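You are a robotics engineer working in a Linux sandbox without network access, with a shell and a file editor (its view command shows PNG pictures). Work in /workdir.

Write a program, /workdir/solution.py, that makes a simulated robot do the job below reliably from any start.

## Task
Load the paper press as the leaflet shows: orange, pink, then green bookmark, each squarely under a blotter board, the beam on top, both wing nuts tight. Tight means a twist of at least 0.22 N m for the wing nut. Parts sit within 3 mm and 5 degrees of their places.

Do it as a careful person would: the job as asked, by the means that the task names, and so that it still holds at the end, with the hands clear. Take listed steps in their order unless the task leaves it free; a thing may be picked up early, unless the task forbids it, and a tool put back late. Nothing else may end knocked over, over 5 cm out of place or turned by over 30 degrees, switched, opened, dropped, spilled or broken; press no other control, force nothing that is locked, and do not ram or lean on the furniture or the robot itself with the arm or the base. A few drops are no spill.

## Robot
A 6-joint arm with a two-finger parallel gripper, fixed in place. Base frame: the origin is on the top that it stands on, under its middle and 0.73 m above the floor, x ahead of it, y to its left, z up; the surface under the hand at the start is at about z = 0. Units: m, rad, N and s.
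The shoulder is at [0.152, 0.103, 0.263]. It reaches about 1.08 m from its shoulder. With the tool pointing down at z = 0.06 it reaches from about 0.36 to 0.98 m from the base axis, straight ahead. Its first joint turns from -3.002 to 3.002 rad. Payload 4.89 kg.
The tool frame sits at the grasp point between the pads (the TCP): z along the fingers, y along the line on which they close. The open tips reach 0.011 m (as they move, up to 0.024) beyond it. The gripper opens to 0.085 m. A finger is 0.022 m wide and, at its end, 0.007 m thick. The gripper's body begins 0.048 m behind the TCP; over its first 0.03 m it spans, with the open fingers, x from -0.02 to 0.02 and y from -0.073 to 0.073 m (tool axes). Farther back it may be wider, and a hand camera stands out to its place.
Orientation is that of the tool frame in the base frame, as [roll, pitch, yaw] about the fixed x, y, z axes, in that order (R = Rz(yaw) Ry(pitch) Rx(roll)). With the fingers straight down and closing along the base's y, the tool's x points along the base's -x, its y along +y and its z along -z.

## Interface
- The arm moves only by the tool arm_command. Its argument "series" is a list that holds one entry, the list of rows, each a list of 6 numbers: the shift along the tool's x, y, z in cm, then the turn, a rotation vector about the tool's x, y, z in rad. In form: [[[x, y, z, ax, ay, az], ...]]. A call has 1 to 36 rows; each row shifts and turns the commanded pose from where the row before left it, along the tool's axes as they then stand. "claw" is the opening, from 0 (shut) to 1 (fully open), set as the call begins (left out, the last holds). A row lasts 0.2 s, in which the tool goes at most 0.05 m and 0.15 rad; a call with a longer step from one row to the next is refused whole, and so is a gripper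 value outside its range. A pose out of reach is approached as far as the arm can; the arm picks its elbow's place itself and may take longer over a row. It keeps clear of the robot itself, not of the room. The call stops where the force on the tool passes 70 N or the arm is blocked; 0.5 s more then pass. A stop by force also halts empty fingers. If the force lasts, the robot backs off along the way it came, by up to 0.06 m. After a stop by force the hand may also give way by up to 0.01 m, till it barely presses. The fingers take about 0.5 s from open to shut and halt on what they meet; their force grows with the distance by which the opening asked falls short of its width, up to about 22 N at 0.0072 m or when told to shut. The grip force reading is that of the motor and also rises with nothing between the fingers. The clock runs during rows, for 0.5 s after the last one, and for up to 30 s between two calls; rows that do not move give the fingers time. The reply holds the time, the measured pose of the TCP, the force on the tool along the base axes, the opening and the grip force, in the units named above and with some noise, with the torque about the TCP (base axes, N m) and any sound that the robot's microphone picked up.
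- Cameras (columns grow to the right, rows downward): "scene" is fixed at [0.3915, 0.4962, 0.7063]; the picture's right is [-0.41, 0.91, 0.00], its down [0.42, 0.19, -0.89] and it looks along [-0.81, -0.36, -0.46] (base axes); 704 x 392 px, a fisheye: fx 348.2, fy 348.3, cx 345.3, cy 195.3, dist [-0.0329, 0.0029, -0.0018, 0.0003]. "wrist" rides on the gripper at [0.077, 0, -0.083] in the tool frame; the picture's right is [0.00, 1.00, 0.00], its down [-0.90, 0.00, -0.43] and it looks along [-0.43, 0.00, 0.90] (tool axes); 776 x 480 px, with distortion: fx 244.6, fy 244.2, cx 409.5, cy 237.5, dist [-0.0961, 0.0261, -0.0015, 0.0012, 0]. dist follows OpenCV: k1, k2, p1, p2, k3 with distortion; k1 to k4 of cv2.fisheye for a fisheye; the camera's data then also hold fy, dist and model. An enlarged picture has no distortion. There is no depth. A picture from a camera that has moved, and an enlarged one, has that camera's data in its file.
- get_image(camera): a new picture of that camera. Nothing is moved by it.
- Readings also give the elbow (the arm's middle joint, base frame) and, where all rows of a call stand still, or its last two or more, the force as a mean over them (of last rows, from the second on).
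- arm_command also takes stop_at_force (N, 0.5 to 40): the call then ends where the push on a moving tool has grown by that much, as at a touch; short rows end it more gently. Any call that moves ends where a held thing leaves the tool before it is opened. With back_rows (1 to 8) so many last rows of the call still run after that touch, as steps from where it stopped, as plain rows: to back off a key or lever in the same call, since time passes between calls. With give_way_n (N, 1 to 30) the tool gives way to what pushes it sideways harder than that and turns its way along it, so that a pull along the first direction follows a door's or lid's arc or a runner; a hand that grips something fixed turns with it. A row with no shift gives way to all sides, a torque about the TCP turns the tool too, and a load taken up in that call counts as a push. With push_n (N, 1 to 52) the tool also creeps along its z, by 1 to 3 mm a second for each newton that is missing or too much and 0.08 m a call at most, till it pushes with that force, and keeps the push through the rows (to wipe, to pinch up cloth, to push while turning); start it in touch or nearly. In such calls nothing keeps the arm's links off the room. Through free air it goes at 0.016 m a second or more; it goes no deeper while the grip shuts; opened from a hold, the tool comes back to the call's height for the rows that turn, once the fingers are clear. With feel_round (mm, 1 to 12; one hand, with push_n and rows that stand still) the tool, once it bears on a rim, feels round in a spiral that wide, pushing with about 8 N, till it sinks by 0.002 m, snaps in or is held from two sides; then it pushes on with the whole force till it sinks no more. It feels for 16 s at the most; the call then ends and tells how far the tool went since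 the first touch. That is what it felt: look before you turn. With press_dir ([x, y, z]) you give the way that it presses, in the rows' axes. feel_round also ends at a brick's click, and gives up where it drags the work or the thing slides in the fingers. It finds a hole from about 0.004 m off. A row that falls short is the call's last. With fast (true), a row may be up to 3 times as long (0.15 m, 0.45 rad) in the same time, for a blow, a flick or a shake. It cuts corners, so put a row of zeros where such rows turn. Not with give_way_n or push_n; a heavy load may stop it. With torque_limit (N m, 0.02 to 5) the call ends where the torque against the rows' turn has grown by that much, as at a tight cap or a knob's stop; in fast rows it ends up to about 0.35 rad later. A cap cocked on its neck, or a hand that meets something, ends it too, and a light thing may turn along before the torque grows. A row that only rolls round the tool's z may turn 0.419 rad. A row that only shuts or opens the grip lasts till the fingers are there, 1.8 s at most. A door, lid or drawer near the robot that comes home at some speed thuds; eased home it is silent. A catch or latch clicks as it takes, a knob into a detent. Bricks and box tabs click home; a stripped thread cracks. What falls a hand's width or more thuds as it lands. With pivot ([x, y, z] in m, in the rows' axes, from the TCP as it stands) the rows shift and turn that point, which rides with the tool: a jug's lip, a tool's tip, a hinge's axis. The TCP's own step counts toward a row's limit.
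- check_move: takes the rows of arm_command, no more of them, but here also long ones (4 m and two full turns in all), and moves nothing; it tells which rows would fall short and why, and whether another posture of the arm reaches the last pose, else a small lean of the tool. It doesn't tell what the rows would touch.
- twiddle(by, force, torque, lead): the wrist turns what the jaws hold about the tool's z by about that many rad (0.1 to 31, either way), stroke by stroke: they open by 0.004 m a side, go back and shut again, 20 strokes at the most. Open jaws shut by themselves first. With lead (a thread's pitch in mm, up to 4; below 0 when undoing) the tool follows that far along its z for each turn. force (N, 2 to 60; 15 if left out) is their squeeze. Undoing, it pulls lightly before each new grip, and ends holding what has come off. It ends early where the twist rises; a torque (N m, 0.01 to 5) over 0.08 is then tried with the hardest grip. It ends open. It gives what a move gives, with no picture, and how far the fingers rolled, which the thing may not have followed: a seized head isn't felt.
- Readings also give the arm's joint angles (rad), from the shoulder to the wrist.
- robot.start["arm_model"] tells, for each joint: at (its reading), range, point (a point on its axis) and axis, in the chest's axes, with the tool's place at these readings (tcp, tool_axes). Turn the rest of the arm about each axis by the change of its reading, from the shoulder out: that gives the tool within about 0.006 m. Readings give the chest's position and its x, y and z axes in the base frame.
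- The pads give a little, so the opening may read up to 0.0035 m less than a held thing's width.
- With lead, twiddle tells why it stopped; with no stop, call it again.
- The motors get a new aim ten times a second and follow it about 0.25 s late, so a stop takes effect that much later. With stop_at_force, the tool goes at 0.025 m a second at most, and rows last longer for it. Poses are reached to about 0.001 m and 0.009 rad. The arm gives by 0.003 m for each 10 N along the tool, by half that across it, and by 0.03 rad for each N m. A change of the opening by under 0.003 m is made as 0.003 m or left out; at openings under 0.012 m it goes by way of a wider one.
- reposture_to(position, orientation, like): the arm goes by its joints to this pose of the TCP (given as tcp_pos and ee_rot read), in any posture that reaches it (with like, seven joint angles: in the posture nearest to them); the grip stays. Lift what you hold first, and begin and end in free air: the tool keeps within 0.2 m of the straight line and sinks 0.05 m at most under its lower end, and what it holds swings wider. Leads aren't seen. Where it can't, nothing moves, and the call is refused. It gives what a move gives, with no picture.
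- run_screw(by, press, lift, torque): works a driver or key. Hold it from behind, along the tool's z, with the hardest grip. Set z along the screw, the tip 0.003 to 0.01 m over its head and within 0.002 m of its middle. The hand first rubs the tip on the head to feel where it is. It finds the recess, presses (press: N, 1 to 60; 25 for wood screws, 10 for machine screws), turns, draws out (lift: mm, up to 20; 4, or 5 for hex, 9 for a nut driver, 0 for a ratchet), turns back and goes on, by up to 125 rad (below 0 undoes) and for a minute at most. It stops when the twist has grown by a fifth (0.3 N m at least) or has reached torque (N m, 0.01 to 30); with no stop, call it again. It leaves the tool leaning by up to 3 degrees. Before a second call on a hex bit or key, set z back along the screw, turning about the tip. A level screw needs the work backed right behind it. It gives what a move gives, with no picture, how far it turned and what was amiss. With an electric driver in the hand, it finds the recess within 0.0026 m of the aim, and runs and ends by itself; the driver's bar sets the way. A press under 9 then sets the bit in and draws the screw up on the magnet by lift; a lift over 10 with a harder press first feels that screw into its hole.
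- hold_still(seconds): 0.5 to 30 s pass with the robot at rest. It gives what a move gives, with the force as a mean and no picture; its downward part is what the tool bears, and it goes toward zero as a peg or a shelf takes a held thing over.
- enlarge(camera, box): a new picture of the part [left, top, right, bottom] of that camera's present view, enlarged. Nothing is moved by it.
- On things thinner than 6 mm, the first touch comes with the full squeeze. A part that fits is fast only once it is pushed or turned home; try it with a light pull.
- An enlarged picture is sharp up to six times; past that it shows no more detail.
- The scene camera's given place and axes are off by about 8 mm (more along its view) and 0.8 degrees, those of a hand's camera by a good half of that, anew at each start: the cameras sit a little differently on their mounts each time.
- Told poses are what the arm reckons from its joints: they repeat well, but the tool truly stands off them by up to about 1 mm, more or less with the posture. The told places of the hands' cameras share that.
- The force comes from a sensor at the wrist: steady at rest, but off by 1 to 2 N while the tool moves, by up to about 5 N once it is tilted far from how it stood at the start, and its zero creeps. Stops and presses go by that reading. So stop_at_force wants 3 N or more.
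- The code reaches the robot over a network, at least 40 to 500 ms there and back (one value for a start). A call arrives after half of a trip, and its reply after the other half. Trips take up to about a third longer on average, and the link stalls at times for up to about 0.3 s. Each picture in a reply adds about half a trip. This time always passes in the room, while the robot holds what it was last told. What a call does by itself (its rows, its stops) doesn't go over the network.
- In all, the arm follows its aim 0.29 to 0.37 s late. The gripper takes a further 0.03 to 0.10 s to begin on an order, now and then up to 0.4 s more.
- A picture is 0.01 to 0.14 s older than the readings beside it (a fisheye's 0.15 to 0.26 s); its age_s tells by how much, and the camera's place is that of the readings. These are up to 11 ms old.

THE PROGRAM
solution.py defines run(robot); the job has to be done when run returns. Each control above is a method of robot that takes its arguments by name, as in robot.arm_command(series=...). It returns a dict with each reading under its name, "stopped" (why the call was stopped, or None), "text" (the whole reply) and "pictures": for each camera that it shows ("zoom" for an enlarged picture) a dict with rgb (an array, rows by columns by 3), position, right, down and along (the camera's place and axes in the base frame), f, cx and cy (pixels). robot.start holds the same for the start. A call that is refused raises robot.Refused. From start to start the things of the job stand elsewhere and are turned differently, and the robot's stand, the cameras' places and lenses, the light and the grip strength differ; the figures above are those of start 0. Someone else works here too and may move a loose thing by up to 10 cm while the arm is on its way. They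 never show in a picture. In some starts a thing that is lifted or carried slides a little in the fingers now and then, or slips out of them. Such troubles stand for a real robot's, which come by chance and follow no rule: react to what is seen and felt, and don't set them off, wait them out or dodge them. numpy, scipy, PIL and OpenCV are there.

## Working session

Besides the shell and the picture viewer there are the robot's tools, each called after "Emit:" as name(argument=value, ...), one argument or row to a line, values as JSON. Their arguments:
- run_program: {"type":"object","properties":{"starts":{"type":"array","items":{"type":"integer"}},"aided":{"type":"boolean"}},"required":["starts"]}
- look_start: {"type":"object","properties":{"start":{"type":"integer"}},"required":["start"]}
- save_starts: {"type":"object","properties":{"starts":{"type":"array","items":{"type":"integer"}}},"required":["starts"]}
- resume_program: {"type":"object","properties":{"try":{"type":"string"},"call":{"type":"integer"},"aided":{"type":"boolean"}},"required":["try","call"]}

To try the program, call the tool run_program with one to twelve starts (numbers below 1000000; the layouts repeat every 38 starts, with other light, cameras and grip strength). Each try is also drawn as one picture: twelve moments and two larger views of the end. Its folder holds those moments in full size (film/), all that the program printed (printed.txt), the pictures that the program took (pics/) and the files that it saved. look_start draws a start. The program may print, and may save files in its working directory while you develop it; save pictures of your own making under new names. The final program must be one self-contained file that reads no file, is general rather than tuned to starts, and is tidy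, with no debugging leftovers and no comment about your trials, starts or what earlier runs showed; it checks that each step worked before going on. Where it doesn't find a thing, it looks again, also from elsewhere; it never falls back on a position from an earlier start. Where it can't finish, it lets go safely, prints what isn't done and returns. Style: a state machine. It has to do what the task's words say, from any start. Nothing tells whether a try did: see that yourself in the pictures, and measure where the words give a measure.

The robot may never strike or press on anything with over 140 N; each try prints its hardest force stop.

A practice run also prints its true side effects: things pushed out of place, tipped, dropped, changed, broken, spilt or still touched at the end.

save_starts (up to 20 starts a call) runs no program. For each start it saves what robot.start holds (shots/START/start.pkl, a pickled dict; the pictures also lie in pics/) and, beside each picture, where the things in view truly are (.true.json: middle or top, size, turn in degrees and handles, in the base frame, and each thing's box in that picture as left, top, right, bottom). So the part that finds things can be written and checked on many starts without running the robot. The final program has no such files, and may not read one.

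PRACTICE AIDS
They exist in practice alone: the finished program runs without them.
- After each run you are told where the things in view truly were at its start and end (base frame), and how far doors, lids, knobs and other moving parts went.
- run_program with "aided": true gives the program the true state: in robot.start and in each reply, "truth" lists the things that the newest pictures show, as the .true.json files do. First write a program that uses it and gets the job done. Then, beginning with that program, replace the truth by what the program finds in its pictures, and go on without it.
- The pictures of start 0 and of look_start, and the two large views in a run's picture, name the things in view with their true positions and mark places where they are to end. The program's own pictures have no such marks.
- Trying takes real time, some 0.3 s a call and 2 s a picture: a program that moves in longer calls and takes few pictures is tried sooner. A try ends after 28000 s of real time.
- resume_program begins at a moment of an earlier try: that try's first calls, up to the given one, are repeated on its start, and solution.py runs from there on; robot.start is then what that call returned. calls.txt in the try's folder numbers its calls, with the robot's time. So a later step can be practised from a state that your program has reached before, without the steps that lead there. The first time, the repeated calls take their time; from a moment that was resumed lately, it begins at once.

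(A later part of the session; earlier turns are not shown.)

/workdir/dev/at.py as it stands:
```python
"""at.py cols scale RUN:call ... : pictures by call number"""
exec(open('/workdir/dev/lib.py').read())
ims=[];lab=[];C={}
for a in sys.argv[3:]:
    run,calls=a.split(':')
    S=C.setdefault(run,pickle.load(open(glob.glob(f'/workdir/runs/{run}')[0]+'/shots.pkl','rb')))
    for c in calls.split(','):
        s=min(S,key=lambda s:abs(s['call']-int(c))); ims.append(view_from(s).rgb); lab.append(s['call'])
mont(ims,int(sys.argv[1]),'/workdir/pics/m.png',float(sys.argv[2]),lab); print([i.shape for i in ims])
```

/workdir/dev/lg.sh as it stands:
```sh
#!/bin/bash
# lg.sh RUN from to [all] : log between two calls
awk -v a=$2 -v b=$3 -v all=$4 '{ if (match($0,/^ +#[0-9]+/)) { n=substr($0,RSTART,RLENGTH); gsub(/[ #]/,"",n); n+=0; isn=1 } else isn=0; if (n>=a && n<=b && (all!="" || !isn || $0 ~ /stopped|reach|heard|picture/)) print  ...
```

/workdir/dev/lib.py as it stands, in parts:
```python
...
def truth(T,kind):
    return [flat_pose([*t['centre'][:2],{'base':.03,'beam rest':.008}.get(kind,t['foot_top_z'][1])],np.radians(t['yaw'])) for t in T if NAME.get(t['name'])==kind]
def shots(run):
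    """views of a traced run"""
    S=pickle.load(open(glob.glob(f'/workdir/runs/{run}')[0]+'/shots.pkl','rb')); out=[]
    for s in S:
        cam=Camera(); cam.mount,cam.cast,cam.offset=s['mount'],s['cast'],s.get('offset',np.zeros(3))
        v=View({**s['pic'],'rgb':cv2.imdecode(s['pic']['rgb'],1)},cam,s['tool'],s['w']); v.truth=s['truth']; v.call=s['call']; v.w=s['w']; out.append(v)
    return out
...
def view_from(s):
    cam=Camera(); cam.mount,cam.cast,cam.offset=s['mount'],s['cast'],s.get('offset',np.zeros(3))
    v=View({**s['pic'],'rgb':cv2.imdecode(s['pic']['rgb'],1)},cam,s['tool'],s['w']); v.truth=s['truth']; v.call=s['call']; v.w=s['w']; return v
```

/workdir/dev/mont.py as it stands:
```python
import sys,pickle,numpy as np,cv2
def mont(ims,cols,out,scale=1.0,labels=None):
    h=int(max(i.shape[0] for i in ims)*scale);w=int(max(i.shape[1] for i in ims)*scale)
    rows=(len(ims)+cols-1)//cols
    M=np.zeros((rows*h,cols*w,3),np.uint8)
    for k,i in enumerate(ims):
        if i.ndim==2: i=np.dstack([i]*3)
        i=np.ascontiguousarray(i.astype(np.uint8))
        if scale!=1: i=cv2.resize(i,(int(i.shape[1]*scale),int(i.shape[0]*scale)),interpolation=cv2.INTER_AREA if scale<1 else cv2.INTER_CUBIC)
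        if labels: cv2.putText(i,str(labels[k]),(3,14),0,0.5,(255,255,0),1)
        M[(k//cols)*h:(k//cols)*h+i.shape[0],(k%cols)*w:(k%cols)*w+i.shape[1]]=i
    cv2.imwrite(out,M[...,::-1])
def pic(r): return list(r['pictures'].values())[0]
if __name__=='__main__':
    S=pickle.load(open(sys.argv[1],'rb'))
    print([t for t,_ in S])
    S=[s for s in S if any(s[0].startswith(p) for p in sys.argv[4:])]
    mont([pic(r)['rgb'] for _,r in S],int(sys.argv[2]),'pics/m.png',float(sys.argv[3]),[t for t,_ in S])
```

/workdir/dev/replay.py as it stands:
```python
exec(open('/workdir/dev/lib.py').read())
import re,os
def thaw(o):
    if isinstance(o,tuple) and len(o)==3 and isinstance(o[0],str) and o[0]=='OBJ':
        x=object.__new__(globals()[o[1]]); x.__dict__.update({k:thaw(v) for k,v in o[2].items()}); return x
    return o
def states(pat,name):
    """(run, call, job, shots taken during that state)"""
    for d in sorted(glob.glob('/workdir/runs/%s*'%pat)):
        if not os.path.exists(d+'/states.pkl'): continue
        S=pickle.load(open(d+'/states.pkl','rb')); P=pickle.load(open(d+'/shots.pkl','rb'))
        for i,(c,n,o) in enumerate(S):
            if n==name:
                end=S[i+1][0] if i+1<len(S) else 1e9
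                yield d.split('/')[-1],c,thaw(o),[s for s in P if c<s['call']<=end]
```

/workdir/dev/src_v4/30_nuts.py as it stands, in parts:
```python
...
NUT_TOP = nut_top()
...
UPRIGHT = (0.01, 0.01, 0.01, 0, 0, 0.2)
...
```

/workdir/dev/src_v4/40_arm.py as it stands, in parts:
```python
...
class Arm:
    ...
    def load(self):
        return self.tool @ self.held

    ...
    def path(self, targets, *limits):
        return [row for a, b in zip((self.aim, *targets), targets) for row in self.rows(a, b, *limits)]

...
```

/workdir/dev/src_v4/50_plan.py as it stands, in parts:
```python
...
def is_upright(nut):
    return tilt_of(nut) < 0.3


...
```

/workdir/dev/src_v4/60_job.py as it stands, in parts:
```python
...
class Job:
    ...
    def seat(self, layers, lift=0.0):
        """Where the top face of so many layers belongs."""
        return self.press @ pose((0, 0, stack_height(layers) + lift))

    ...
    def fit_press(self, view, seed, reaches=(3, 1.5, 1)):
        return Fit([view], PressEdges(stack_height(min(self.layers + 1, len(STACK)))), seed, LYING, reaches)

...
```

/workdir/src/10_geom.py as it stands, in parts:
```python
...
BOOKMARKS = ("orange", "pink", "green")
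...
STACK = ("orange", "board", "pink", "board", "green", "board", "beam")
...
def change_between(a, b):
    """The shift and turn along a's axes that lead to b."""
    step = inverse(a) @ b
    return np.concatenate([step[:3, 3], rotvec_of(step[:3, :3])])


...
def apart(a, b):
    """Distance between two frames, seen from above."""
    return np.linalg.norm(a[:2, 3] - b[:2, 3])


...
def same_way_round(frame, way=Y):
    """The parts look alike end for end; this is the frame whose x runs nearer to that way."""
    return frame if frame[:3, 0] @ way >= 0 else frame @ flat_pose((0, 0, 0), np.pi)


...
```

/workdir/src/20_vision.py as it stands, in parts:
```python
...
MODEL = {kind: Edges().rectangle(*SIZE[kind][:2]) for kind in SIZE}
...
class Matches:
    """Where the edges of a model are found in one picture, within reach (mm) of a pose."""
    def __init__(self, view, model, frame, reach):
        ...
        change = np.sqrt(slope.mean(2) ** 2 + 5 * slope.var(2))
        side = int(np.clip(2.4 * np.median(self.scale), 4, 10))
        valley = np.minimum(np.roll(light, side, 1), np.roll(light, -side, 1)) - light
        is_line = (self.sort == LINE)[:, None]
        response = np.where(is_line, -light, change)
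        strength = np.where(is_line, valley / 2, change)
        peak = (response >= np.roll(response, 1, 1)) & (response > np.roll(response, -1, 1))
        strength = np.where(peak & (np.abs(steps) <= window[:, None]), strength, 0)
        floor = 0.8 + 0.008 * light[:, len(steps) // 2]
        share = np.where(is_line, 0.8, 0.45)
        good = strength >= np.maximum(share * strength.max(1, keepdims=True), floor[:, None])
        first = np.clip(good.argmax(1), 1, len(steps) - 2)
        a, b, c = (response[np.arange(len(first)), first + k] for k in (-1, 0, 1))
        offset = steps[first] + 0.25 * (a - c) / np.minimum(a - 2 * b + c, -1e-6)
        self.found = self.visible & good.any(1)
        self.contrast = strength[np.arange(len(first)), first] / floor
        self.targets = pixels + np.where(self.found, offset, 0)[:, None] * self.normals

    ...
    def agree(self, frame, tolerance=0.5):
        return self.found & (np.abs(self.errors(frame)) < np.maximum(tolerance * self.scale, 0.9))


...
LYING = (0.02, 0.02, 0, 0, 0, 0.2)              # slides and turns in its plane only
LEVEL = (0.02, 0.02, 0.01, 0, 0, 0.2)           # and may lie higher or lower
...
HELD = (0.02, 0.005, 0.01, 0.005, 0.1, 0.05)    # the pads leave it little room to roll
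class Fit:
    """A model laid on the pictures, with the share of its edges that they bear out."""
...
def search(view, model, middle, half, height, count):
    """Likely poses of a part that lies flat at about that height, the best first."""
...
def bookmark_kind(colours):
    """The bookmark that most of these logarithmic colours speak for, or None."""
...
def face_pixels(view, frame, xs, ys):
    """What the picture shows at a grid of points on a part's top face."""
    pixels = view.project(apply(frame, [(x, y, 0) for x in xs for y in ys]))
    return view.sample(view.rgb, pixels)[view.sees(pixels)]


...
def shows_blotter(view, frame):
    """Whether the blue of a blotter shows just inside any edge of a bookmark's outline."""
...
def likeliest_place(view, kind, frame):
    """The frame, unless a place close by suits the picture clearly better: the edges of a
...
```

View /workdir/pics/m.png

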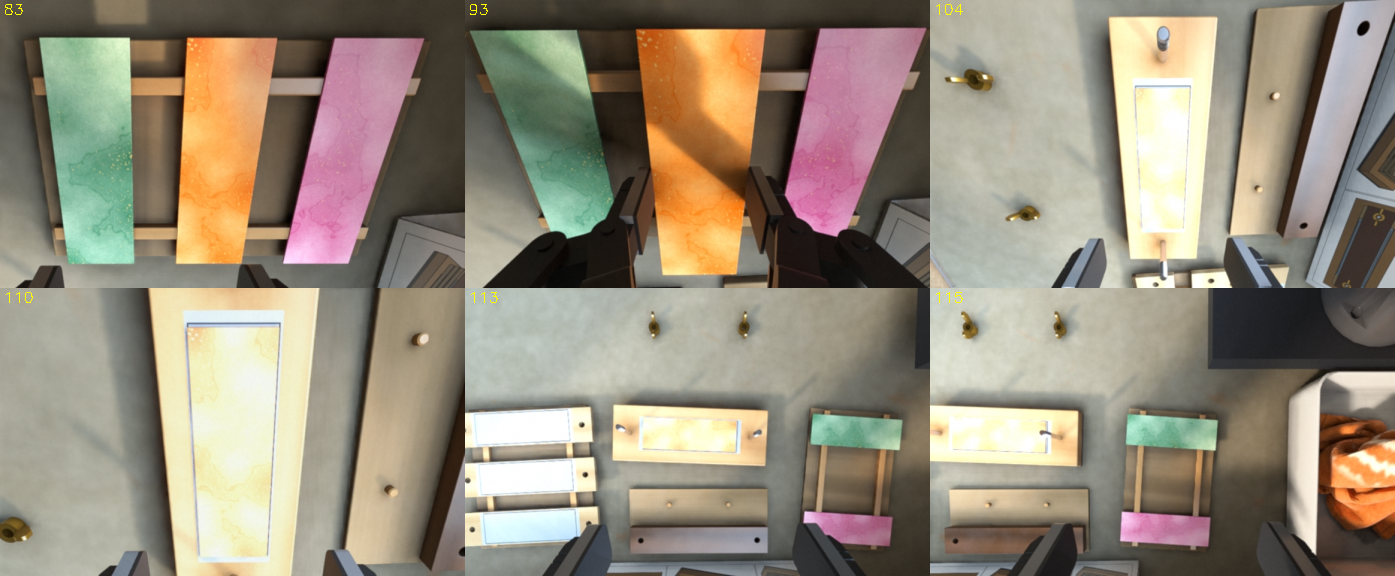

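```bash
cd /workdir && cat > dev/c_col.py <<'E'
exec(open('/workdir/dev/replay.py').read())
D=[]
xs,ys=np.linspace(-0.068, 0.068, 15), np.linspace(-0.018, 0.018, 5)
for pat in ('03','04'):
  for run,c,job,P in states(pat,'check_layer'):
    if not P or job.layers>=6: continue
    L=open('/workdir/runs/%s/log.txt'%run).read()
    nxt=re.search(r'STATE check_layer at call %d\n.*?== STATE (\w+)'%c,L,re.S)
    if not nxt or (nxt[1]=='recover' and run!='042_start39'): continue
    v=view_from(P[0]); job.press=job.fit_press(v,job.press).frame
    D.append((run,c,STACK[job.layers],face_pixels(v,job.seat(job.layers+1),xs,ys),v.camera.cast))
  for d in sorted(glob.glob('/workdir/runs/%s*'%pat)):
    if not os.path.exists(d+'/shots.pkl'): continue
    P=pickle.load(open(d+'/shots.pkl','rb'))
    if not P or P[0]['call']>0: continue
    for s in P[8:13]:
        if not s['truth']: continue
        v=view_from(s)
        for k in ('board',*BOOKMARKS):
            for f in truth(s['truth'],k):
                px=face_pixels(v,f,xs,ys)
                if len(px)>60 and f[2,3]<0.03: D.append((d.split('/')[-1],s['call'],k,px,v.camera.cast))
pickle.dump(D,open('/workdir/dev/col.pkl','wb')); print(len(D))
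E
python dev/c_col.py
cat > dev/t_col2.py <<'E'
exec(open('/workdir/dev/lib.py').read())
import collections
D=pickle.load(open('/workdir/dev/col.pkl','rb'))
def old(rgb,cast): return bookmark_kind(np.log(rgb+8)-cast)
def new(rgb,cast):
    red, green, blue = (np.log(rgb+8)-cast).T
    r,g,b=rgb.T; cl=rgb.max(1)>250
    votes = {"green": np.where(cl,(g-r>12)&(g-b>8),(green - red > 0.06) & (2 * green - red - blue > 0.1)),
             "pink": np.where(cl,(r-g>12)&(b-g>4),(red - green > 0.06) & (blue - green > 0.04)),
             "orange": np.where(cl,(r>g-3)&(g-b>12),(red - green > -0.02) & (red - blue > 0.35) & (green - blue > 0.15))}
    kind = max(votes, key=lambda name: votes[name].sum())
    n=(rgb.min(1)<240).sum()
    return kind if votes[kind].sum() > max(0.4 * n, 3) else None if n>10 else 'glare'
for gain in (1,1.3,1.7,2.2):
  for f in (old,new):
    C=collections.Counter((k,f(np.minimum(px*gain,255),cast)) for _,_,k,px,cast in D)
    print(gain,f.__name__,{k:v for k,v in sorted(C.items(),key=str) if k[0]!=k[1] and k!=('board',None)})
print(collections.Counter(d[2] for d in D))
E
python dev/t_col2.py
```

```text
484
1 old {('orange', None): 1}
1 new {('board', 'glare'): 19, ('green', None): 2}
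1.3 old {('board', 'pink'): 7, ('green', 'pink'): 1, ('green', None): 3, ('orange', 'pink'): 1, ('orange', None): 12, ('pink', None): 1}
1.3 new {('board', 'glare'): 105, ('green', None): 21, ('orange', 'glare'): 1, ('pink', 'glare'): 1}
1.7 old {('board', 'pink'): 12, ('green', 'pink'): 5, ('green', None): 22, ('orange', 'green'): 3, ('orange', 'pink'): 4, ('orange', None): 25, ('pink', None): 16}
1.7 new {('board', 'glare'): 185, ('green', 'glare'): 17, ('green', None): 28, ('orange', 'glare'): 2, ('pink', 'glare'): 19}
2.2 old {('board', 'pink'): 13, ('green', 'pink'): 5, ('green', None): 50, ('orange', 'green'): 4, ('orange', 'pink'): 4, ('orange', None): 42, ('pink', None): 38}
2.2 new {('board', 'glare'): 212, ('green', 'glare'): 51, ('green', None): 10, ('orange', 'glare'): 15, ('pink', 'glare'): 46}
Counter({'board': 233, 'orange': 90, 'pink': 84, 'green': 77})
```

```bash
cd /workdir && cat > dev/t_col2.py <<'E'
exec(open('/workdir/dev/lib.py').read())
import collections
D=pickle.load(open('/workdir/dev/col.pkl','rb'))
def mk(t,lim,least):
  def new(rgb,cast):
    rgb=rgb[(rgb[:,1]<250)|(rgb[:,2]<lim)]
    red, green, blue = (np.log(rgb+8)-cast).T
    r,g,b=rgb.T; cl=rgb.max(1)>250
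    votes = {"green": np.where(cl,(g-r>t)&(g-b>t),(green - red > 0.06) & (2 * green - red - blue > 0.1)),
             "pink": np.where(cl,(r-g>t)&(b-g>t/2),(red - green > 0.06) & (blue - green > 0.04)),
             "orange": np.where(cl,(r>g-3)&(g-b>t),(red - green > -0.02) & (red - blue > 0.35) & (green - blue > 0.15))}
    kind = max(votes, key=lambda name: votes[name].sum())
    n=len(rgb)
    return kind if votes[kind].sum() > max(0.4 * n, 2) else None if n>least else 'glare'
  return new
for gain in (1,1.3,1.7,2.2):
  for par in ((8,244,7),(6,246,7)):
    f=mk(*par)
    C=collections.Counter((k,f(np.minimum(px*gain,255),cast)) for _,_,k,px,cast in D)
    print(gain,par,{k:v for k,v in sorted(C.items(),key=str) if k[0]!=k[1] and k!=('board',None)})
f=mk(8,244,7)
for gain in (1,1.3,1.7):
  for r,c,k,px,cast in D:
    if k!='board' and f(np.minimum(px*gain,255),cast) is None: print(gain,r,c,k,cast,np.round(np.minimum(px*gain,255)[np.argsort(px[:,0])][::12]).astype(int).tolist())
E
python dev/t_col2.py | cut -c1-250 | head -30
```

```text
1 (8, 244, 7) {('board', 'glare'): 40}
1 (6, 246, 7) {('board', 'glare'): 40}
1.3 (8, 244, 7) {('board', 'glare'): 151, ('green', 'glare'): 11, ('orange', 'glare'): 1, ('pink', 'glare'): 1}
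1.3 (6, 246, 7) {('board', 'glare'): 151, ('green', 'glare'): 11, ('orange', 'glare'): 1, ('pink', 'glare'): 1}
1.7 (8, 244, 7) {('board', 'glare'): 198, ('green', 'glare'): 38, ('orange', 'glare'): 1, ('pink', 'glare'): 18}
1.7 (6, 246, 7) {('board', 'glare'): 198, ('green', 'glare'): 36, ('orange', 'glare'): 1, ('pink', 'glare'): 18}
2.2 (8, 244, 7) {('board', 'glare'): 222, ('green', 'glare'): 58, ('orange', 'glare'): 12, ('pink', 'glare'): 42}
2.2 (6, 246, 7) {('board', 'glare'): 222, ('green', 'glare'): 58, ('orange', 'glare'): 12, ('pink', 'glare'): 41}
```

```bash
cd /workdir && dev/lg.sh 042_start73 189 232; python dev/at.py 3 0.6 042_start73:196,222,226,232,252,296
```

```text
 #189 picture 56
 < measure_held 0.0009 (-0.1 0.1 19.9|0.1 -28.1 -0.0) (0.1s)
 < take_part carry_part  (0.1s)
== STATE carry_part at call 189
> carry_part
> carry (137.5 -600.5 57.6|0.0 0.0 92.5)
 < way_clear True  (0.0s)
 < carry None  (0.0s)
 #192 picture 57
 < is_outlined True  (0.0s)
 < press_is_unchanged True  (0.1s)
 #193 picture 58
 < measure_held 0.0002 (-0.1 0.2 20.1|0.1 -28.1 -0.0) (0.1s)
 < carry_part lay_part  (0.2s)
== STATE lay_part at call 193
> lay_part
> align 0.0080 [0 0 0] (242.6 -605.3 75.4|22.6 -21.7 90.4)
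 #194 t327.4 (242.9 -604.6 67.8|22.8 -21.7 90.7) w46.0 g0.1 F[0.9 0.4 0.9] Tz0.050 q6 0.02 stopped in row 5: the held thing left the tool
 ! align SETBACK the held part slipped out of the fingers
 ! lay_part SETBACK the held part slipped out of the fingers
== STATE recover at call 194
> recover
> release
 < release None  (0.0s)
 < recover check_layer  (0.0s)
== STATE check_layer at call 196
> check_layer
 #198 picture 59
 < check_press View (242.7 -596.0 29.6|0.0 0.0 92.6) (0.1s)
 < is_outlined True  (0.0s)
 < is_seated True  (0.5s)
 < check_layer choose  (0.6s)
== STATE find_part at call 198
> find_part
 #200 picture 60
 < find_parts []  (4.0s)
 #202 picture 61
 < find_parts []  (3.7s)
 #204 picture 62
 < find_parts [(405.6 -870.4 24.3|0.0 0.0 88.7) (323.7 -868.5 24.7|0.3 0.0 88.7)]  (8.1s)
> inspect board (405.6 -870.4 24.3|0.0 0.0 88.7)
 #206 picture 63
 #208 picture 64
 < inspect (406.2 -869.5 23.5|0.0 0.0 88.6)  (0.2s)
 < find_part take_part  (16.2s)
== STATE take_part at call 208
> take_part
 unreachable (406.2 -869.5 35.2|0.0 0.0 88.6) would fall short: row 2, 3 (row 2: joint 3 at its end (1 is at the shoulder); short by 0.016 m and 0.0 rad; no clear posture reaches the last pose from he
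 #216 picture 65
 < measure_held 0.0003 (-0.5 0.1 13.6|-0.1 4.7 0.1) (0.1s)
 < take_part carry_part  (0.1s)
== STATE carry_part at call 216
> carry_part
> carry (137.8 -600.8 65.6|0.0 0.0 92.6)
 < way_clear True  (0.0s)
 < carry None  (0.1s)
 #219 picture 66
 < is_outlined True  (0.0s)
 < press_is_unchanged True  (0.1s)
 #220 picture 67
 < measure_held 0.0003 (-0.4 0.2 13.8|-0.1 4.8 0.1) (0.1s)
 < carry_part lay_part  (0.2s)
== STATE lay_part at call 220
> lay_part
> thread_part
> align 0.0540 [0. 0. 0.] (137.9 -600.0 125.3|-4.0 3.8 92.5) (242.5 -594.5 125.3|-3.8 3.8 92.7)
 #225 picture 68
 < measure_held 0.0003 (-0.5 0.1 13.7|-0.1 4.7 0.1) (0.1s)
 < align None  (0.1s)
 #227 picture 69
 < measure_held 0.0000 (-0.5 0.1 13.7|-0.1 4.7 0.1) (0.1s)
 < thread_part None  (0.2s)
 < lay_part check_layer  (0.2s)
== STATE check_layer at call 230
> check_layer
 #232 picture 70
 < check_press View (242.6 -596.0 29.6|0.0 0.0 92.6) (0.1s)
 < is_outlined True  (0.0s)
 < is_seated True  (0.0s)
 < check_layer choose  (0.1s)
== STATE find_part at call 232
> find_part
 < find_parts [(233.9 -337.3 18.3|0.0 0.0 90.0)]  (2.5s)
> inspect green (233.9 -337.3 18.3|0.0 0.0 90.0)
[(481, 776, 3), (481, 776, 3), (481, 776, 3), (481, 776, 3), (481, 776, 3), (481, 776, 3)]
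```

View /workdir/pics/m.png

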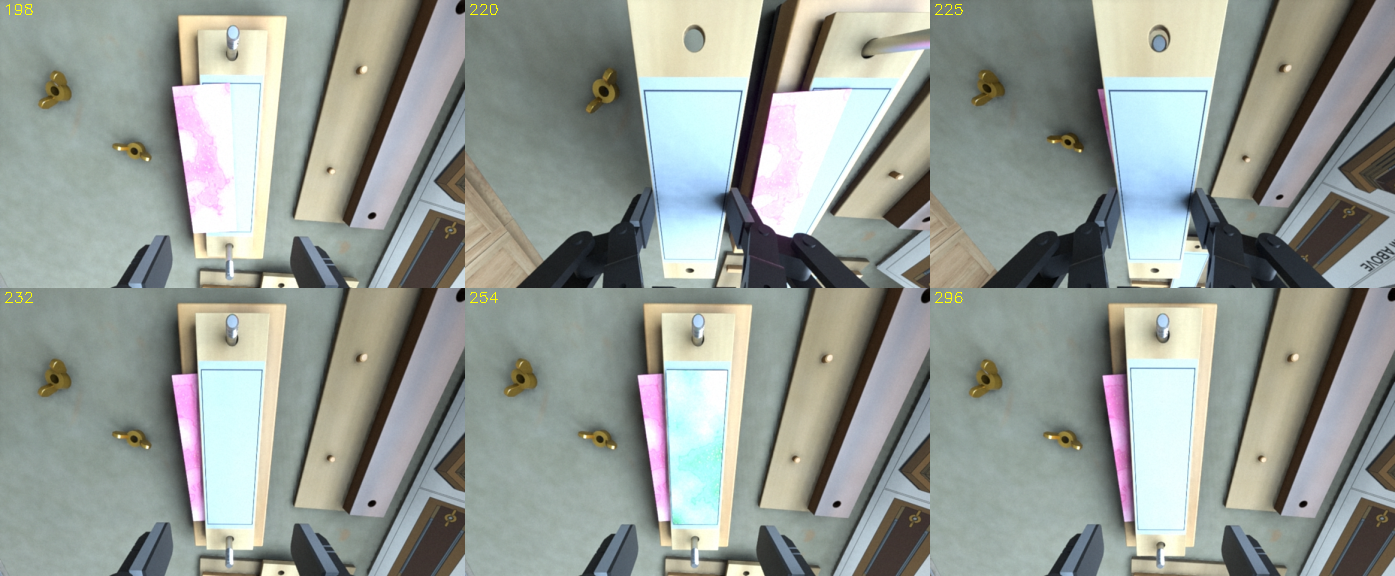

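```bash
cd /workdir && cat > dev/t_seat4.py <<'E'
exec(open('/workdir/dev/replay.py').read())
R=[]
for pat in ('02','03','04'):
 for name in ('check_layer',):
  try: it=list(states(pat,name))
  except Exception as e: print(pat,e); continue
  for run,c,job,P in it:
    if not P or job.layers>6 or not P[0]['truth']: continue
    v=view_from(P[0]); job.press=job.fit_press(v,job.press).frame
    kind=STACK[job.layers]; seat=job.seat(job.layers+1)
    tb=truth(v.truth,'base'); tk=truth(v.truth,kind)
    if not tb: continue
    tk=[same_way_round(t,tb[0][:3,0]) for t in tk]
    t=min(tk,key=lambda t:apart(t,tb[0])+5*abs(t[2,3]-seat[2,3])) if tk else None
    e=change_between(tb[0],t) if t is not None else np.full(6,9.)
    dz=t[2,3]-seat[2,3] if t is not None else 9
    ok=np.linalg.norm(e[:2])<0.0026 and abs(e[5])<0.06 and abs(dz)<0.003
    f=Fit([v],MODEL[kind],seat,LYING,(3,1.5,1)); m=f.matches[0]; er=change_between(seat,f.frame)
    feats=[]
    for k in (2,3,5):
        a=m.agree(f.frame,0.8)&(m.contrast>k)
        feats.append([a[m.group==g].sum()/max(m.visible[m.group==g].sum(),1) for g in range(m.group.max()+1)])
    R.append((run,c,kind,ok,np.round([e[0]*1e3,e[1]*1e3,np.degrees(e[5]),dz*1e3],1),np.array(feats),np.linalg.norm(er[:2])*1e3,f.score))
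pickle.dump(R,open('/workdir/dev/seat4.pkl','wb'))
for grp in (BOOKMARKS,('board',),('beam',)):
  print(grp,sum(r[2] in grp for r in R))
  for r in sorted([r for r in R if r[2] in grp and r[3]],key=lambda r:r[5][1,:4].min())[:6]: print(' good',*r[:3],r[4],r[5][:,:4].min(1),r[5][1],'%.1f'%r[6])
  for r in sorted([r for r in R if r[2] in grp and not r[3]],key=lambda r:-r[5][1,:4].min())[:12]: print(' BAD ',*r[:3],r[4],r[5][:,:4].min(1),r[5][1],'%.1f'%r[6])
E
python dev/t_seat4.py
```

```text
('orange', 'pink', 'green') 119
 good 038_start12 147 pink [0. 1. 0. 0.] [0. 0. 0.] [0.95 1.   0.   1.  ] 0.4
 good 042_start49 220 green [ 0.  1.  0. -0.] [0. 0. 0.] [0.36 1.   0.   1.  ] 1.0
 good 042_start42 223 green [-1.  0. -1. -0.] [0.14 0.14 0.05] [0.14 1.   0.4  1.  ] 0.5
 good 021_start1 167 pink [-0.   1.   0.   0.3] [0.36 0.23 0.09] [0.23 1.   1.   1.  ] 0.5
 good 042_start42 166 pink [ 0.  1.  0. -0.] [0.27 0.23 0.09] [0.23 1.   1.   1.  ] 0.3
 good 042_start75 233 pink [0.  0.  0.  0.7] [0.59 0.23 0.09] [0.23 1.   0.5  1.  ] 0.7
 BAD  042_start56 226 pink [  2.  -75.    0.  -40.3] [0.9 0.9 0.9] [1.   0.95 0.9  1.  ] 0.9
 BAD  036_start9 190 pink [ -4.  -11.    6.    0.3] [0.32 0.23 0.  ] [1.   0.23 0.9  0.4 ] 1.0
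 BAD  036_start12 55 orange [ 0.  -3.   0.   0.1] [0.1 0.1 0.1] [0.77 0.5  0.1  0.9 ] 2.1
 BAD  036_start15 189 pink [ -6.  -17.    2.    0.4] [0.05 0.05 0.05] [1.   0.05 1.   0.4 ] 0.9
 BAD  036_start16 45 orange [ -2.  -11.   -1.    0.4] [0.05 0.05 0.  ] [1.   0.05 1.   0.8 ] 1.7
 BAD  036_start26 178 pink [ -1.6 -12.1  -2.    0.3] [0.09 0.05 0.  ] [1.   0.05 1.   0.9 ] 0.9
 BAD  036_start11 241 pink [-5.  -1.9 -2.   0.5] [0. 0. 0.] [0.95 1.   1.   0.  ] 2.7
 BAD  036_start26 55 orange [-1.9 -3.1 -1.   0.3] [0.14 0.   0.  ] [1. 0. 1. 1.] 1.4
 BAD  036_start8 45 orange [  0.5 -13.   -1.    0.1] [0.09 0.   0.  ] [1.  0.  1.  0.8] 1.5
 BAD  042_start73 196 pink [  0.9 -21.1   3.    0.4] [0.18 0.   0.  ] [1.  0.  0.8 1. ] 0.8
 BAD  042_start75 194 pink [ -0.3 -83.1  -8.  -39.3] [0. 0. 0.] [1. 1. 0. 1.] 0.4
('board',) 112
 good 033_start1 158 board [1.  1.  0.  0.2] [0. 0. 0.] [0.91 0.95 0.   0.9  1.   1.   1.   1.   0.75 0.75] 0.6
 good 033_start14 243 board [0.  1.  0.  0.3] [0. 0. 0.] [0.86 1.   0.   0.8  1.   0.95 1.   1.   0.75 0.75] 0.7
 good 035_start4 136 board [1.  1.  0.  0.2] [0. 0. 0.] [0.95 1.   0.   1.   1.   1.   1.   1.   0.75 0.83] 1.0
 good 036_start20 127 board [1.  1.  0.  0.1] [0.09 0.   0.  ] [0.09 1.   0.   1.   0.   0.   0.   0.   0.67 0.92] 0.8
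 good 036_start20 188 board [1.  1.  0.  0.1] [0. 0. 0.] [0.91 0.09 0.   0.8  1.   0.   0.   0.   0.25 1.  ] 1.5
 good 042_start41 146 board [1.1 0.9 0.  0.2] [0.1 0.  0. ] [0.82 1.   0.   0.9  1.   1.   1.   1.   0.75 0.92] 0.8
 BAD  036_start4 283 board [-1.   0.  -1.  -9.8] [0.1 0.1 0. ] [0.86 0.41 0.4  0.1  0.   0.   0.   0.9  0.   0.33] 2.3
 BAD  033_start14 190 board [   0.2 -104.     0.   -31.7] [0. 0. 0.] [0.   0.27 0.   0.   0.   0.77 0.   1.   0.17 0.5 ] 1.5
 BAD  036_start11 181 board [ -14.8 -105.8   -2.   -31.5] [0. 0. 0.] [0.14 0.   0.   0.2  0.95 0.73 0.   1.   0.25 0.58] 1.7
 BAD  036_start12 92 board [   2.  -102.    -2.   -24.9] [0. 0. 0.] [0.27 0.05 0.   0.   0.86 0.5  0.   1.   0.25 0.5 ] 1.6
 BAD  036_start15 212 board [ 0.   0.   0.  -9.6] [0. 0. 0.] [0.86 0.05 0.   0.   0.95 0.   0.   0.3  0.33 0.5 ] 2.1
 BAD  036_start15 348 board [ 0.   0.   0.  -9.6] [0. 0. 0.] [0.   0.5  0.   0.   0.   0.18 0.   0.   0.33 1.  ] 1.4
 BAD  036_start2 93 board [ -7.  -79.   -1.  -31.8] [0. 0. 0.] [0.   0.   0.   0.1  0.59 0.45 0.   1.   0.17 0.75] 1.1
 BAD  036_start26 102 board [ -9.5 -99.4  -2.  -31.7] [0. 0. 0.] [0.18 0.5  0.   0.   0.95 0.   0.   0.5  0.17 0.67] 1.5
 BAD  036_start4 112 board [ -6.  -98.   10.  -14.8] [0. 0. 0.] [0.   0.64 0.   0.2  0.   0.95 0.   1.   0.08 0.42] 1.3
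('beam',) 28
 good 023_start7 252 beam [0.  0.  0.  0.2] [0. 0. 0.] [0.79 1.   1.   0.   0.5  0.83] 0.5
 good 024_start7 252 beam [0.  0.  0.  0.2] [0. 0. 0.] [0.79 1.   1.   0.   0.5  0.83] 0.5
 good 033_start0 394 beam [ 0.1  1.  -1.   0.4] [0. 0. 0.] [0.95 1.   0.   1.   0.67 0.83] 1.2
 good 033_start14 398 beam [0.  1.  0.  0.3] [0. 0. 0.] [1.   1.   1.   0.   0.42 0.75] 0.3
 good 035_start0 666 beam [0.1 1.  0.  0.3] [0. 0. 0.] [1.   0.89 0.   1.   0.5  0.83] 1.1
 good 035_start11 400 beam [0.  1.  0.  0.3] [0. 0. 0.] [0.5  1.   0.   1.   0.58 0.75] 1.3
```

```bash
cd /workdir && sed -i 's/self.contrast = strength\[np.arange(len(first)), first\] \/ floor/self.contrast = strength.max(1) \/ floor/' src/20_vision.py && python - <<'E'
s=open('/workdir/dev/t_seat4.py').read()
s=s.replace("""        a=m.agree(f.frame,0.8)&(m.contrast>k)
        feats.append([a[m.group==g].sum()/max(m.visible[m.group==g].sum(),1) for g in range(m.group.max()+1)])""","""        m=Matches(v,MODEL[kind],seat,k)
        feats.append([np.percentile(m.contrast[(m.group==g)&m.visible],30) if ((m.group==g)&m.visible).sum()>3 else 99 for g in range(m.group.max()+1)])""").replace("(2,3,5)","(1.6,2.0,2.4)").replace("(BOOKMARKS,('board',),('beam',))","(BOOKMARKS,)").replace("[:6]","[:10]")
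open('/workdir/dev/t_seat4.py','w').write(s)
E
python dev/t_seat4.py
```

```text
('orange', 'pink', 'green') 119
 good 042_start49 220 green [ 0.  1.  0. -0.] [0.   0.   5.53] [ 0.   14.42  5.53  9.51] 1.0
 good 021_start1 167 pink [-0.   1.   0.   0.3] [0.   0.15 6.06] [ 0.15 17.36  6.06 18.24] 0.5
 good 036_start11 255 pink [-2.  -1.  -1.   0.5] [0.26 0.78 5.46] [14.09 19.35 19.19  0.78] 2.1
 good 036_start15 325 green [-1.   1.   0.   0.4] [0.   1.91 9.68] [ 1.91 22.72 12.94  9.96] 0.8
 good 042_start39 102 orange [1.  0.  0.  0.5] [1.69 1.93 1.93] [ 5.26  4.31  1.93 12.6 ] 0.9
 good 042_start42 223 green [-1.  0. -1. -0.] [0.  2.4 2.4] [ 8.28 10.54  2.4  12.68] 0.5
 good 042_start75 233 pink [0.  0.  0.  0.7] [2.46 2.64 2.64] [ 2.8  24.97  2.64 30.82] 0.7
 good 042_start68 203 green [0.  0.  0.  0.4] [2.74 2.74 2.74] [17.86 16.51  2.74 17.91] 0.5
 good 033_start14 317 green [0.  1.  0.  0.3] [2.97 2.97 2.97] [ 4.89  9.29  2.97 14.11] 0.3
 good 033_start1 232 green [1.  0.  0.  0.2] [0.   3.02 3.02] [10.09 13.53  3.02 17.23] 0.2
 BAD  042_start75 194 pink [ -0.3 -83.1  -8.  -39.3] [21.39 21.39 21.39] [27.32 32.09 21.39 25.46] 0.4
 BAD  042_start56 226 pink [  2.  -75.    0.  -40.3] [12.54 12.72 12.72] [17.7  17.7  12.72 17.46] 0.9
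 BAD  036_start16 45 orange [ -2.  -11.   -1.    0.4] [0.8  1.11 1.16] [21.11  1.11 26.9  19.99] 1.7
 BAD  036_start26 178 pink [ -1.6 -12.1  -2.    0.3] [0.9  1.03 1.06] [29.4   1.03 25.9  13.19] 0.9
 BAD  036_start8 45 orange [  0.5 -13.   -1.    0.1] [0.9  0.96 1.08] [19.69  0.96 18.92 22.39] 1.5
 BAD  036_start15 189 pink [ -6.  -17.    2.    0.4] [0.86 0.92 0.92] [11.72  1.05  9.12  0.92] 0.9
 BAD  036_start26 55 orange [-1.9 -3.1 -1.   0.3] [0.8  0.84 0.84] [27.6   0.84 31.06 21.44] 1.4
 BAD  036_start12 55 orange [ 0.  -3.   0.   0.1] [0.63 0.67 0.73] [25.1   0.67 14.59 24.41] 2.1
 BAD  036_start9 190 pink [ -4.  -11.    6.    0.3] [0.61 0.61 0.81] [19.82  1.23 14.71  0.61] 1.0
 BAD  036_start11 241 pink [-5.  -1.9 -2.   0.5] [0.42 0.49 0.52] [21.91  1.55 16.02  0.49] 2.7
 BAD  042_start73 196 pink [  0.9 -21.1   3.    0.4] [0.27 0.3  0.32] [ 9.72  0.3   5.07 14.08] 0.8
```

```bash
cd /workdir && cat > dev/t_floor.py <<'E'
exec(open('/workdir/dev/replay.py').read())
import collections
from multiprocessing import Pool
def sc(f,k):
    vis=np.concatenate([m.visible for m in f.matches]); a=np.concatenate([m.agree(f.frame)&(m.contrast>k) for m in f.matches]); return a.sum()/max(vis.sum(),1)
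def one(d):
    out=[]
    S=pickle.load(open(d+'/states.pkl','rb')); P=pickle.load(open(d+'/shots.pkl','rb'))
    for i,(c,n,o) in enumerate(S):
        j=thaw(o); before=[s for s in P if s['call']<=c]
        if n=='take_part' and len(before)>2:
            vs=[view_from(s) for s in before[-2:]]; f=Fit(vs,MODEL[j.kind],j.part,LEVEL,(1.5,1)); out.append((j.kind,d[-11:],c,[sc(f,k) for k in (0,1.5,2,3)]))
        if n=='carry_part' and before:
            vs=[view_from(s) for s in before[-1:]]; f=Fit(vs,MODEL[j.kind],vs[0].tool@j.arm.held,HELD,(1.5,1)); out.append(('held '+j.kind,d[-11:],c,[sc(f,k) for k in (0,1.5,2,3)]))
        if n=='take_nut' and is_upright(j.nut) and len(before)>3:
            vs=[view_from(s) for s in before[-3:]]; f=Fit(vs,NUT_TOP,j.nut,UPRIGHT,(1,0.7)); out.append(('nut',d[-11:],c,[sc(f,k) for k in (0,1.5,2,3)]))
    return out
ds=[d for d in sorted(glob.glob('/workdir/runs/04*')+glob.glob('/workdir/runs/03[3-9]*')) if os.path.exists(d+'/states.pkl')]
with Pool(8) as p: R=sum(p.map(one,ds),[])
for k in sorted({r[0] for r in R}):
    A=np.array([r[3] for r in R if r[0]==k]); print(k,len(A),'min',A.min(0),'5%',np.percentile(A,5,0),'med',np.median(A,0),'maxdrop',(A[:,:1]-A).max(0))
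E
nproc; time python dev/t_floor.py
```

```text
2multiprocessing.pool.RemoteTraceback: 
"""
Traceback (most recent call last):
  File "/workdir/dev/t_floor.py", line 14, in one
    vs=[view_from(s) for s in before[-1:]]; f=Fit(vs,MODEL[j.kind],vs[0].tool@j.arm.held,HELD,(1.5,1)); out.append(('held '+j.kind,d[-11:],c,[sc(f,k) for k in (0,1.5,2,3)]))
                                                                              ^^^^^^^^^^
AttributeError: 'Arm' object has no attribute 'held'. Did you mean: 'holds'?
"""

The above exception was the direct cause of the following exception:

Traceback (most recent call last):
  File "/workdir/dev/t_floor.py", line 19, in <module>
    with Pool(8) as p: R=sum(p.map(one,ds),[])
                             ~~~~~^^^^^^^^
AttributeError: 'Arm' object has no attribute 'held'

real	0m19.820s
user	0m35.431s
sys	0m2.861s
```

```bash
cd /workdir && sed -i "s/if n=='carry_part' and before:/if n=='carry_part' and before and hasattr(j.arm,'held'):/; s/Pool(8)/Pool(2)/" dev/t_floor.py && time python dev/t_floor.py
```

```text
beam 66 min [0.61 0.56 0.49 0.47] 5% [0.73 0.73 0.73 0.68] med [0.85 0.85 0.84 0.84] maxdrop [0.   0.07 0.14 0.15]
board 197 min [0.53 0.53 0.53 0.53] 5% [0.57 0.57 0.57 0.57] med [0.97 0.97 0.97 0.97] maxdrop [0.   0.02 0.02 0.04]
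green 59 min [0.81 0.81 0.81 0.81] 5% [0.94 0.94 0.94 0.94] med [1. 1. 1. 1.] maxdrop [0. 0. 0. 0.]
held beam 26 min [0.8  0.8  0.79 0.75] 5% [0.81 0.81 0.8  0.79] med [0.93 0.92 0.92 0.92] maxdrop [0.   0.02 0.02 0.18]
held board 133 min [0.53 0.48 0.47 0.37] 5% [0.62 0.62 0.62 0.62] med [0.91 0.91 0.91 0.91] maxdrop [0.   0.05 0.07 0.17]
held green 30 min [1. 1. 1. 1.] 5% [1. 1. 1. 1.] med [1. 1. 1. 1.] maxdrop [0. 0. 0. 0.]
held orange 47 min [1. 1. 1. 1.] 5% [1. 1. 1. 1.] med [1. 1. 1. 1.] maxdrop [0. 0. 0. 0.]
held pink 42 min [1. 1. 1. 1.] 5% [1. 1. 1. 1.] med [1. 1. 1. 1.] maxdrop [0. 0. 0. 0.]
nut 65 min [0.79 0.79 0.79 0.79] 5% [0.95 0.95 0.95 0.93] med [1.   0.99 0.99 0.99] maxdrop [0.   0.01 0.02 0.03]
orange 76 min [0.92 0.92 0.92 0.92] 5% [0.97 0.97 0.97 0.97] med [1. 1. 1. 1.] maxdrop [0.   0.   0.   0.01]
pink 59 min [0.85 0.85 0.85 0.85] 5% [0.99 0.99 0.99 0.99] med [1. 1. 1. 1.] maxdrop [0. 0. 0. 0.]
real	0m21.948s
user	0m37.246s
sys	0m2.946s
```

```bash
cd /workdir && sed -i 's/floor = 0.8 + 0.008 \* light/floor = 1.4 + 0.014 * light/' src/20_vision.py && cat > dev/t_seat5.py <<'E'
exec(open('/workdir/dev/replay.py').read())
from multiprocessing import Pool
def one(pat):
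  R=[]
  for run,c,job,P in states(pat,'check_layer'):
    if not P or job.layers>5 or not P[0]['truth'] or STACK[job.layers] not in BOOKMARKS: continue
    v=view_from(P[0]); job.press=job.fit_press(v,job.press).frame
    kind=STACK[job.layers]; seat=job.seat(job.layers+1)
    tb=truth(v.truth,'base'); tk=truth(v.truth,kind)
    if not tb: continue
    t=same_way_round(tk[0],seat[:3,0]) if tk else None
    e=change_between(same_way_round(tb[0],seat[:3,0]),t) if t is not None else np.full(6,9.)
    dz=t[2,3]-seat[2,3] if t is not None else 9
    ok=np.linalg.norm(e[:2])<0.0026 and abs(e[5])<0.06 and abs(dz)<0.003
    m=Matches(v,MODEL[kind],seat,2.4)
    sh=np.array([m.found[m.group==g].sum()/max(m.visible[m.group==g].sum(),1) for g in range(4)])
    lp=change_between(seat,likeliest_place(v,kind,seat)); f=Fit([v],MODEL[kind],seat,LYING,(3,1.5,1))
    R.append((run,c,kind,ok,np.round([e[0]*1e3,e[1]*1e3,np.degrees(e[5]),dz*1e3],1),sh,np.round(lp[:2]*1e3,1),round(f.score,2),np.round(change_between(seat,f.frame)[:2]*1e3,1),shows_blotter(v,seat)))
  return R
with Pool(2) as p: R=sum(p.map(one,['02','033','035','036','038','04']),[])
for r in sorted([r for r in R if r[3]],key=lambda r:r[5].min())[:8]: print(' good',*r[:3],*r[4:])
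for r in sorted([r for r in R if r[3]],key=lambda r:-np.abs(r[6]).max())[:4]: print(' good',*r[:3],*r[4:])
for r in sorted([r for r in R if not r[3]],key=lambda r:-r[5].min()): print(' BAD ',*r[:3],*r[4:])
E
python dev/t_seat5.py
```

```text
 good 042_start39 102 orange [-1.  -0.   0.   0.5] [1.  1.  0.7 1. ] [0. 0.] 0.83 [-0.7  0.6] False
 good 042_start75 351 green [ 1.  -0.1  0.   0.7] [0.82 1.   1.   1.  ] [0. 0.] 0.73 [ 0.7 -0.3] False
 good 035_start11 248 green [-0.  -1.   0.   0.3] [0.91 1.   1.   1.  ] [0. 0.] 0.94 [-0. -1.] False
 good 025_start7 199 green [1.  0.  0.  0.1] [0.95 1.   1.   1.  ] [0. 0.] 0.92 [ 0.8 -0.1] False
 good 033_start1 186 pink [ 1.  -1.  -1.   0.2] [0.95 1.   1.   1.  ] [0. 0.] 0.88 [ 0.7 -0.2] False
 good 036_start15 325 green [ 1.  -1.   0.   0.4] [0.95 1.   1.   1.  ] [0. 0.] 0.88 [ 0.7 -0.3] False
 good 021_start1 119 orange [1.  0.  0.  0.3] [1. 1. 1. 1.] [0. 0.] 1.0 [0.5 0.5] False
 good 021_start1 167 pink [ 0.  -1.   0.   0.3] [1. 1. 1. 1.] [0. 0.] 0.77 [ 0.  -0.5] False
 good 021_start1 119 orange [1.  0.  0.  0.3] [1. 1. 1. 1.] [0. 0.] 1.0 [0.5 0.5] False
 good 021_start1 167 pink [ 0.  -1.   0.   0.3] [1. 1. 1. 1.] [0. 0.] 0.77 [ 0.  -0.5] False
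 good 021_start7 102 orange [0.  0.  0.  0.2] [1. 1. 1. 1.] [0. 0.] 1.0 [-0.2 -0.1] False
 good 021_start7 149 pink [0.  0.  0.  0.2] [1. 1. 1. 1.] [0. 0.] 1.0 [0.2 0.3] False
 BAD  042_start56 226 pink [ -2.   75.    0.  -40.3] [1. 1. 1. 1.] [ 0.9 -1.1] 0.84 [0.9 0.2] True
 BAD  042_start75 194 pink [  0.3  83.1  -8.  -39.3] [1. 1. 1. 1.] [0. 0.] 0.84 [0.2 0.4] True
 BAD  036_start8 45 orange [-0.5 13.  -1.   0.1] [1.  0.5 1.  1. ] [-1.  13.1] 0.66 [-1.1  1. ] True
 BAD  036_start16 45 orange [ 2.  11.  -1.   0.4] [1.   0.41 1.   1.  ] [ 1.5 11.4] 0.66 [1.4 0.9] True
 BAD  036_start9 190 pink [ 4.  11.   6.   0.3] [1.   0.55 1.   0.4 ] [ 3.5 11.6] 0.62 [-0.2  1. ] True
 BAD  042_start73 196 pink [-0.9 21.1  3.   0.4] [1.   0.36 1.   1.  ] [0. 0.] 0.67 [-0.3  0.7] False
 BAD  036_start26 178 pink [ 1.6 12.1 -2.   0.3] [1.   0.32 1.   1.  ] [ 1.1 12. ] 0.64 [0.8 0.4] True
 BAD  036_start26 55 orange [ 1.9  3.1 -1.   0.3] [1.   0.27 1.   1.  ] [1.1 3.9] 0.67 [1.1 0.9] True
 BAD  036_start12 55 orange [0.  3.  0.  0.1] [1.   0.18 1.   1.  ] [0. 0.] 0.45 [0.2 2.1] False
 BAD  036_start15 189 pink [ 6.  17.   2.   0.4] [1.   0.18 1.   0.4 ] [ 6.2 17.9] 0.58 [-0.1  0.9] True
 BAD  036_start11 241 pink [ 5.   1.9 -2.   0.5] [1.   0.68 1.   0.  ] [4.5 1.7] 0.78 [2.  1.8] True
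```

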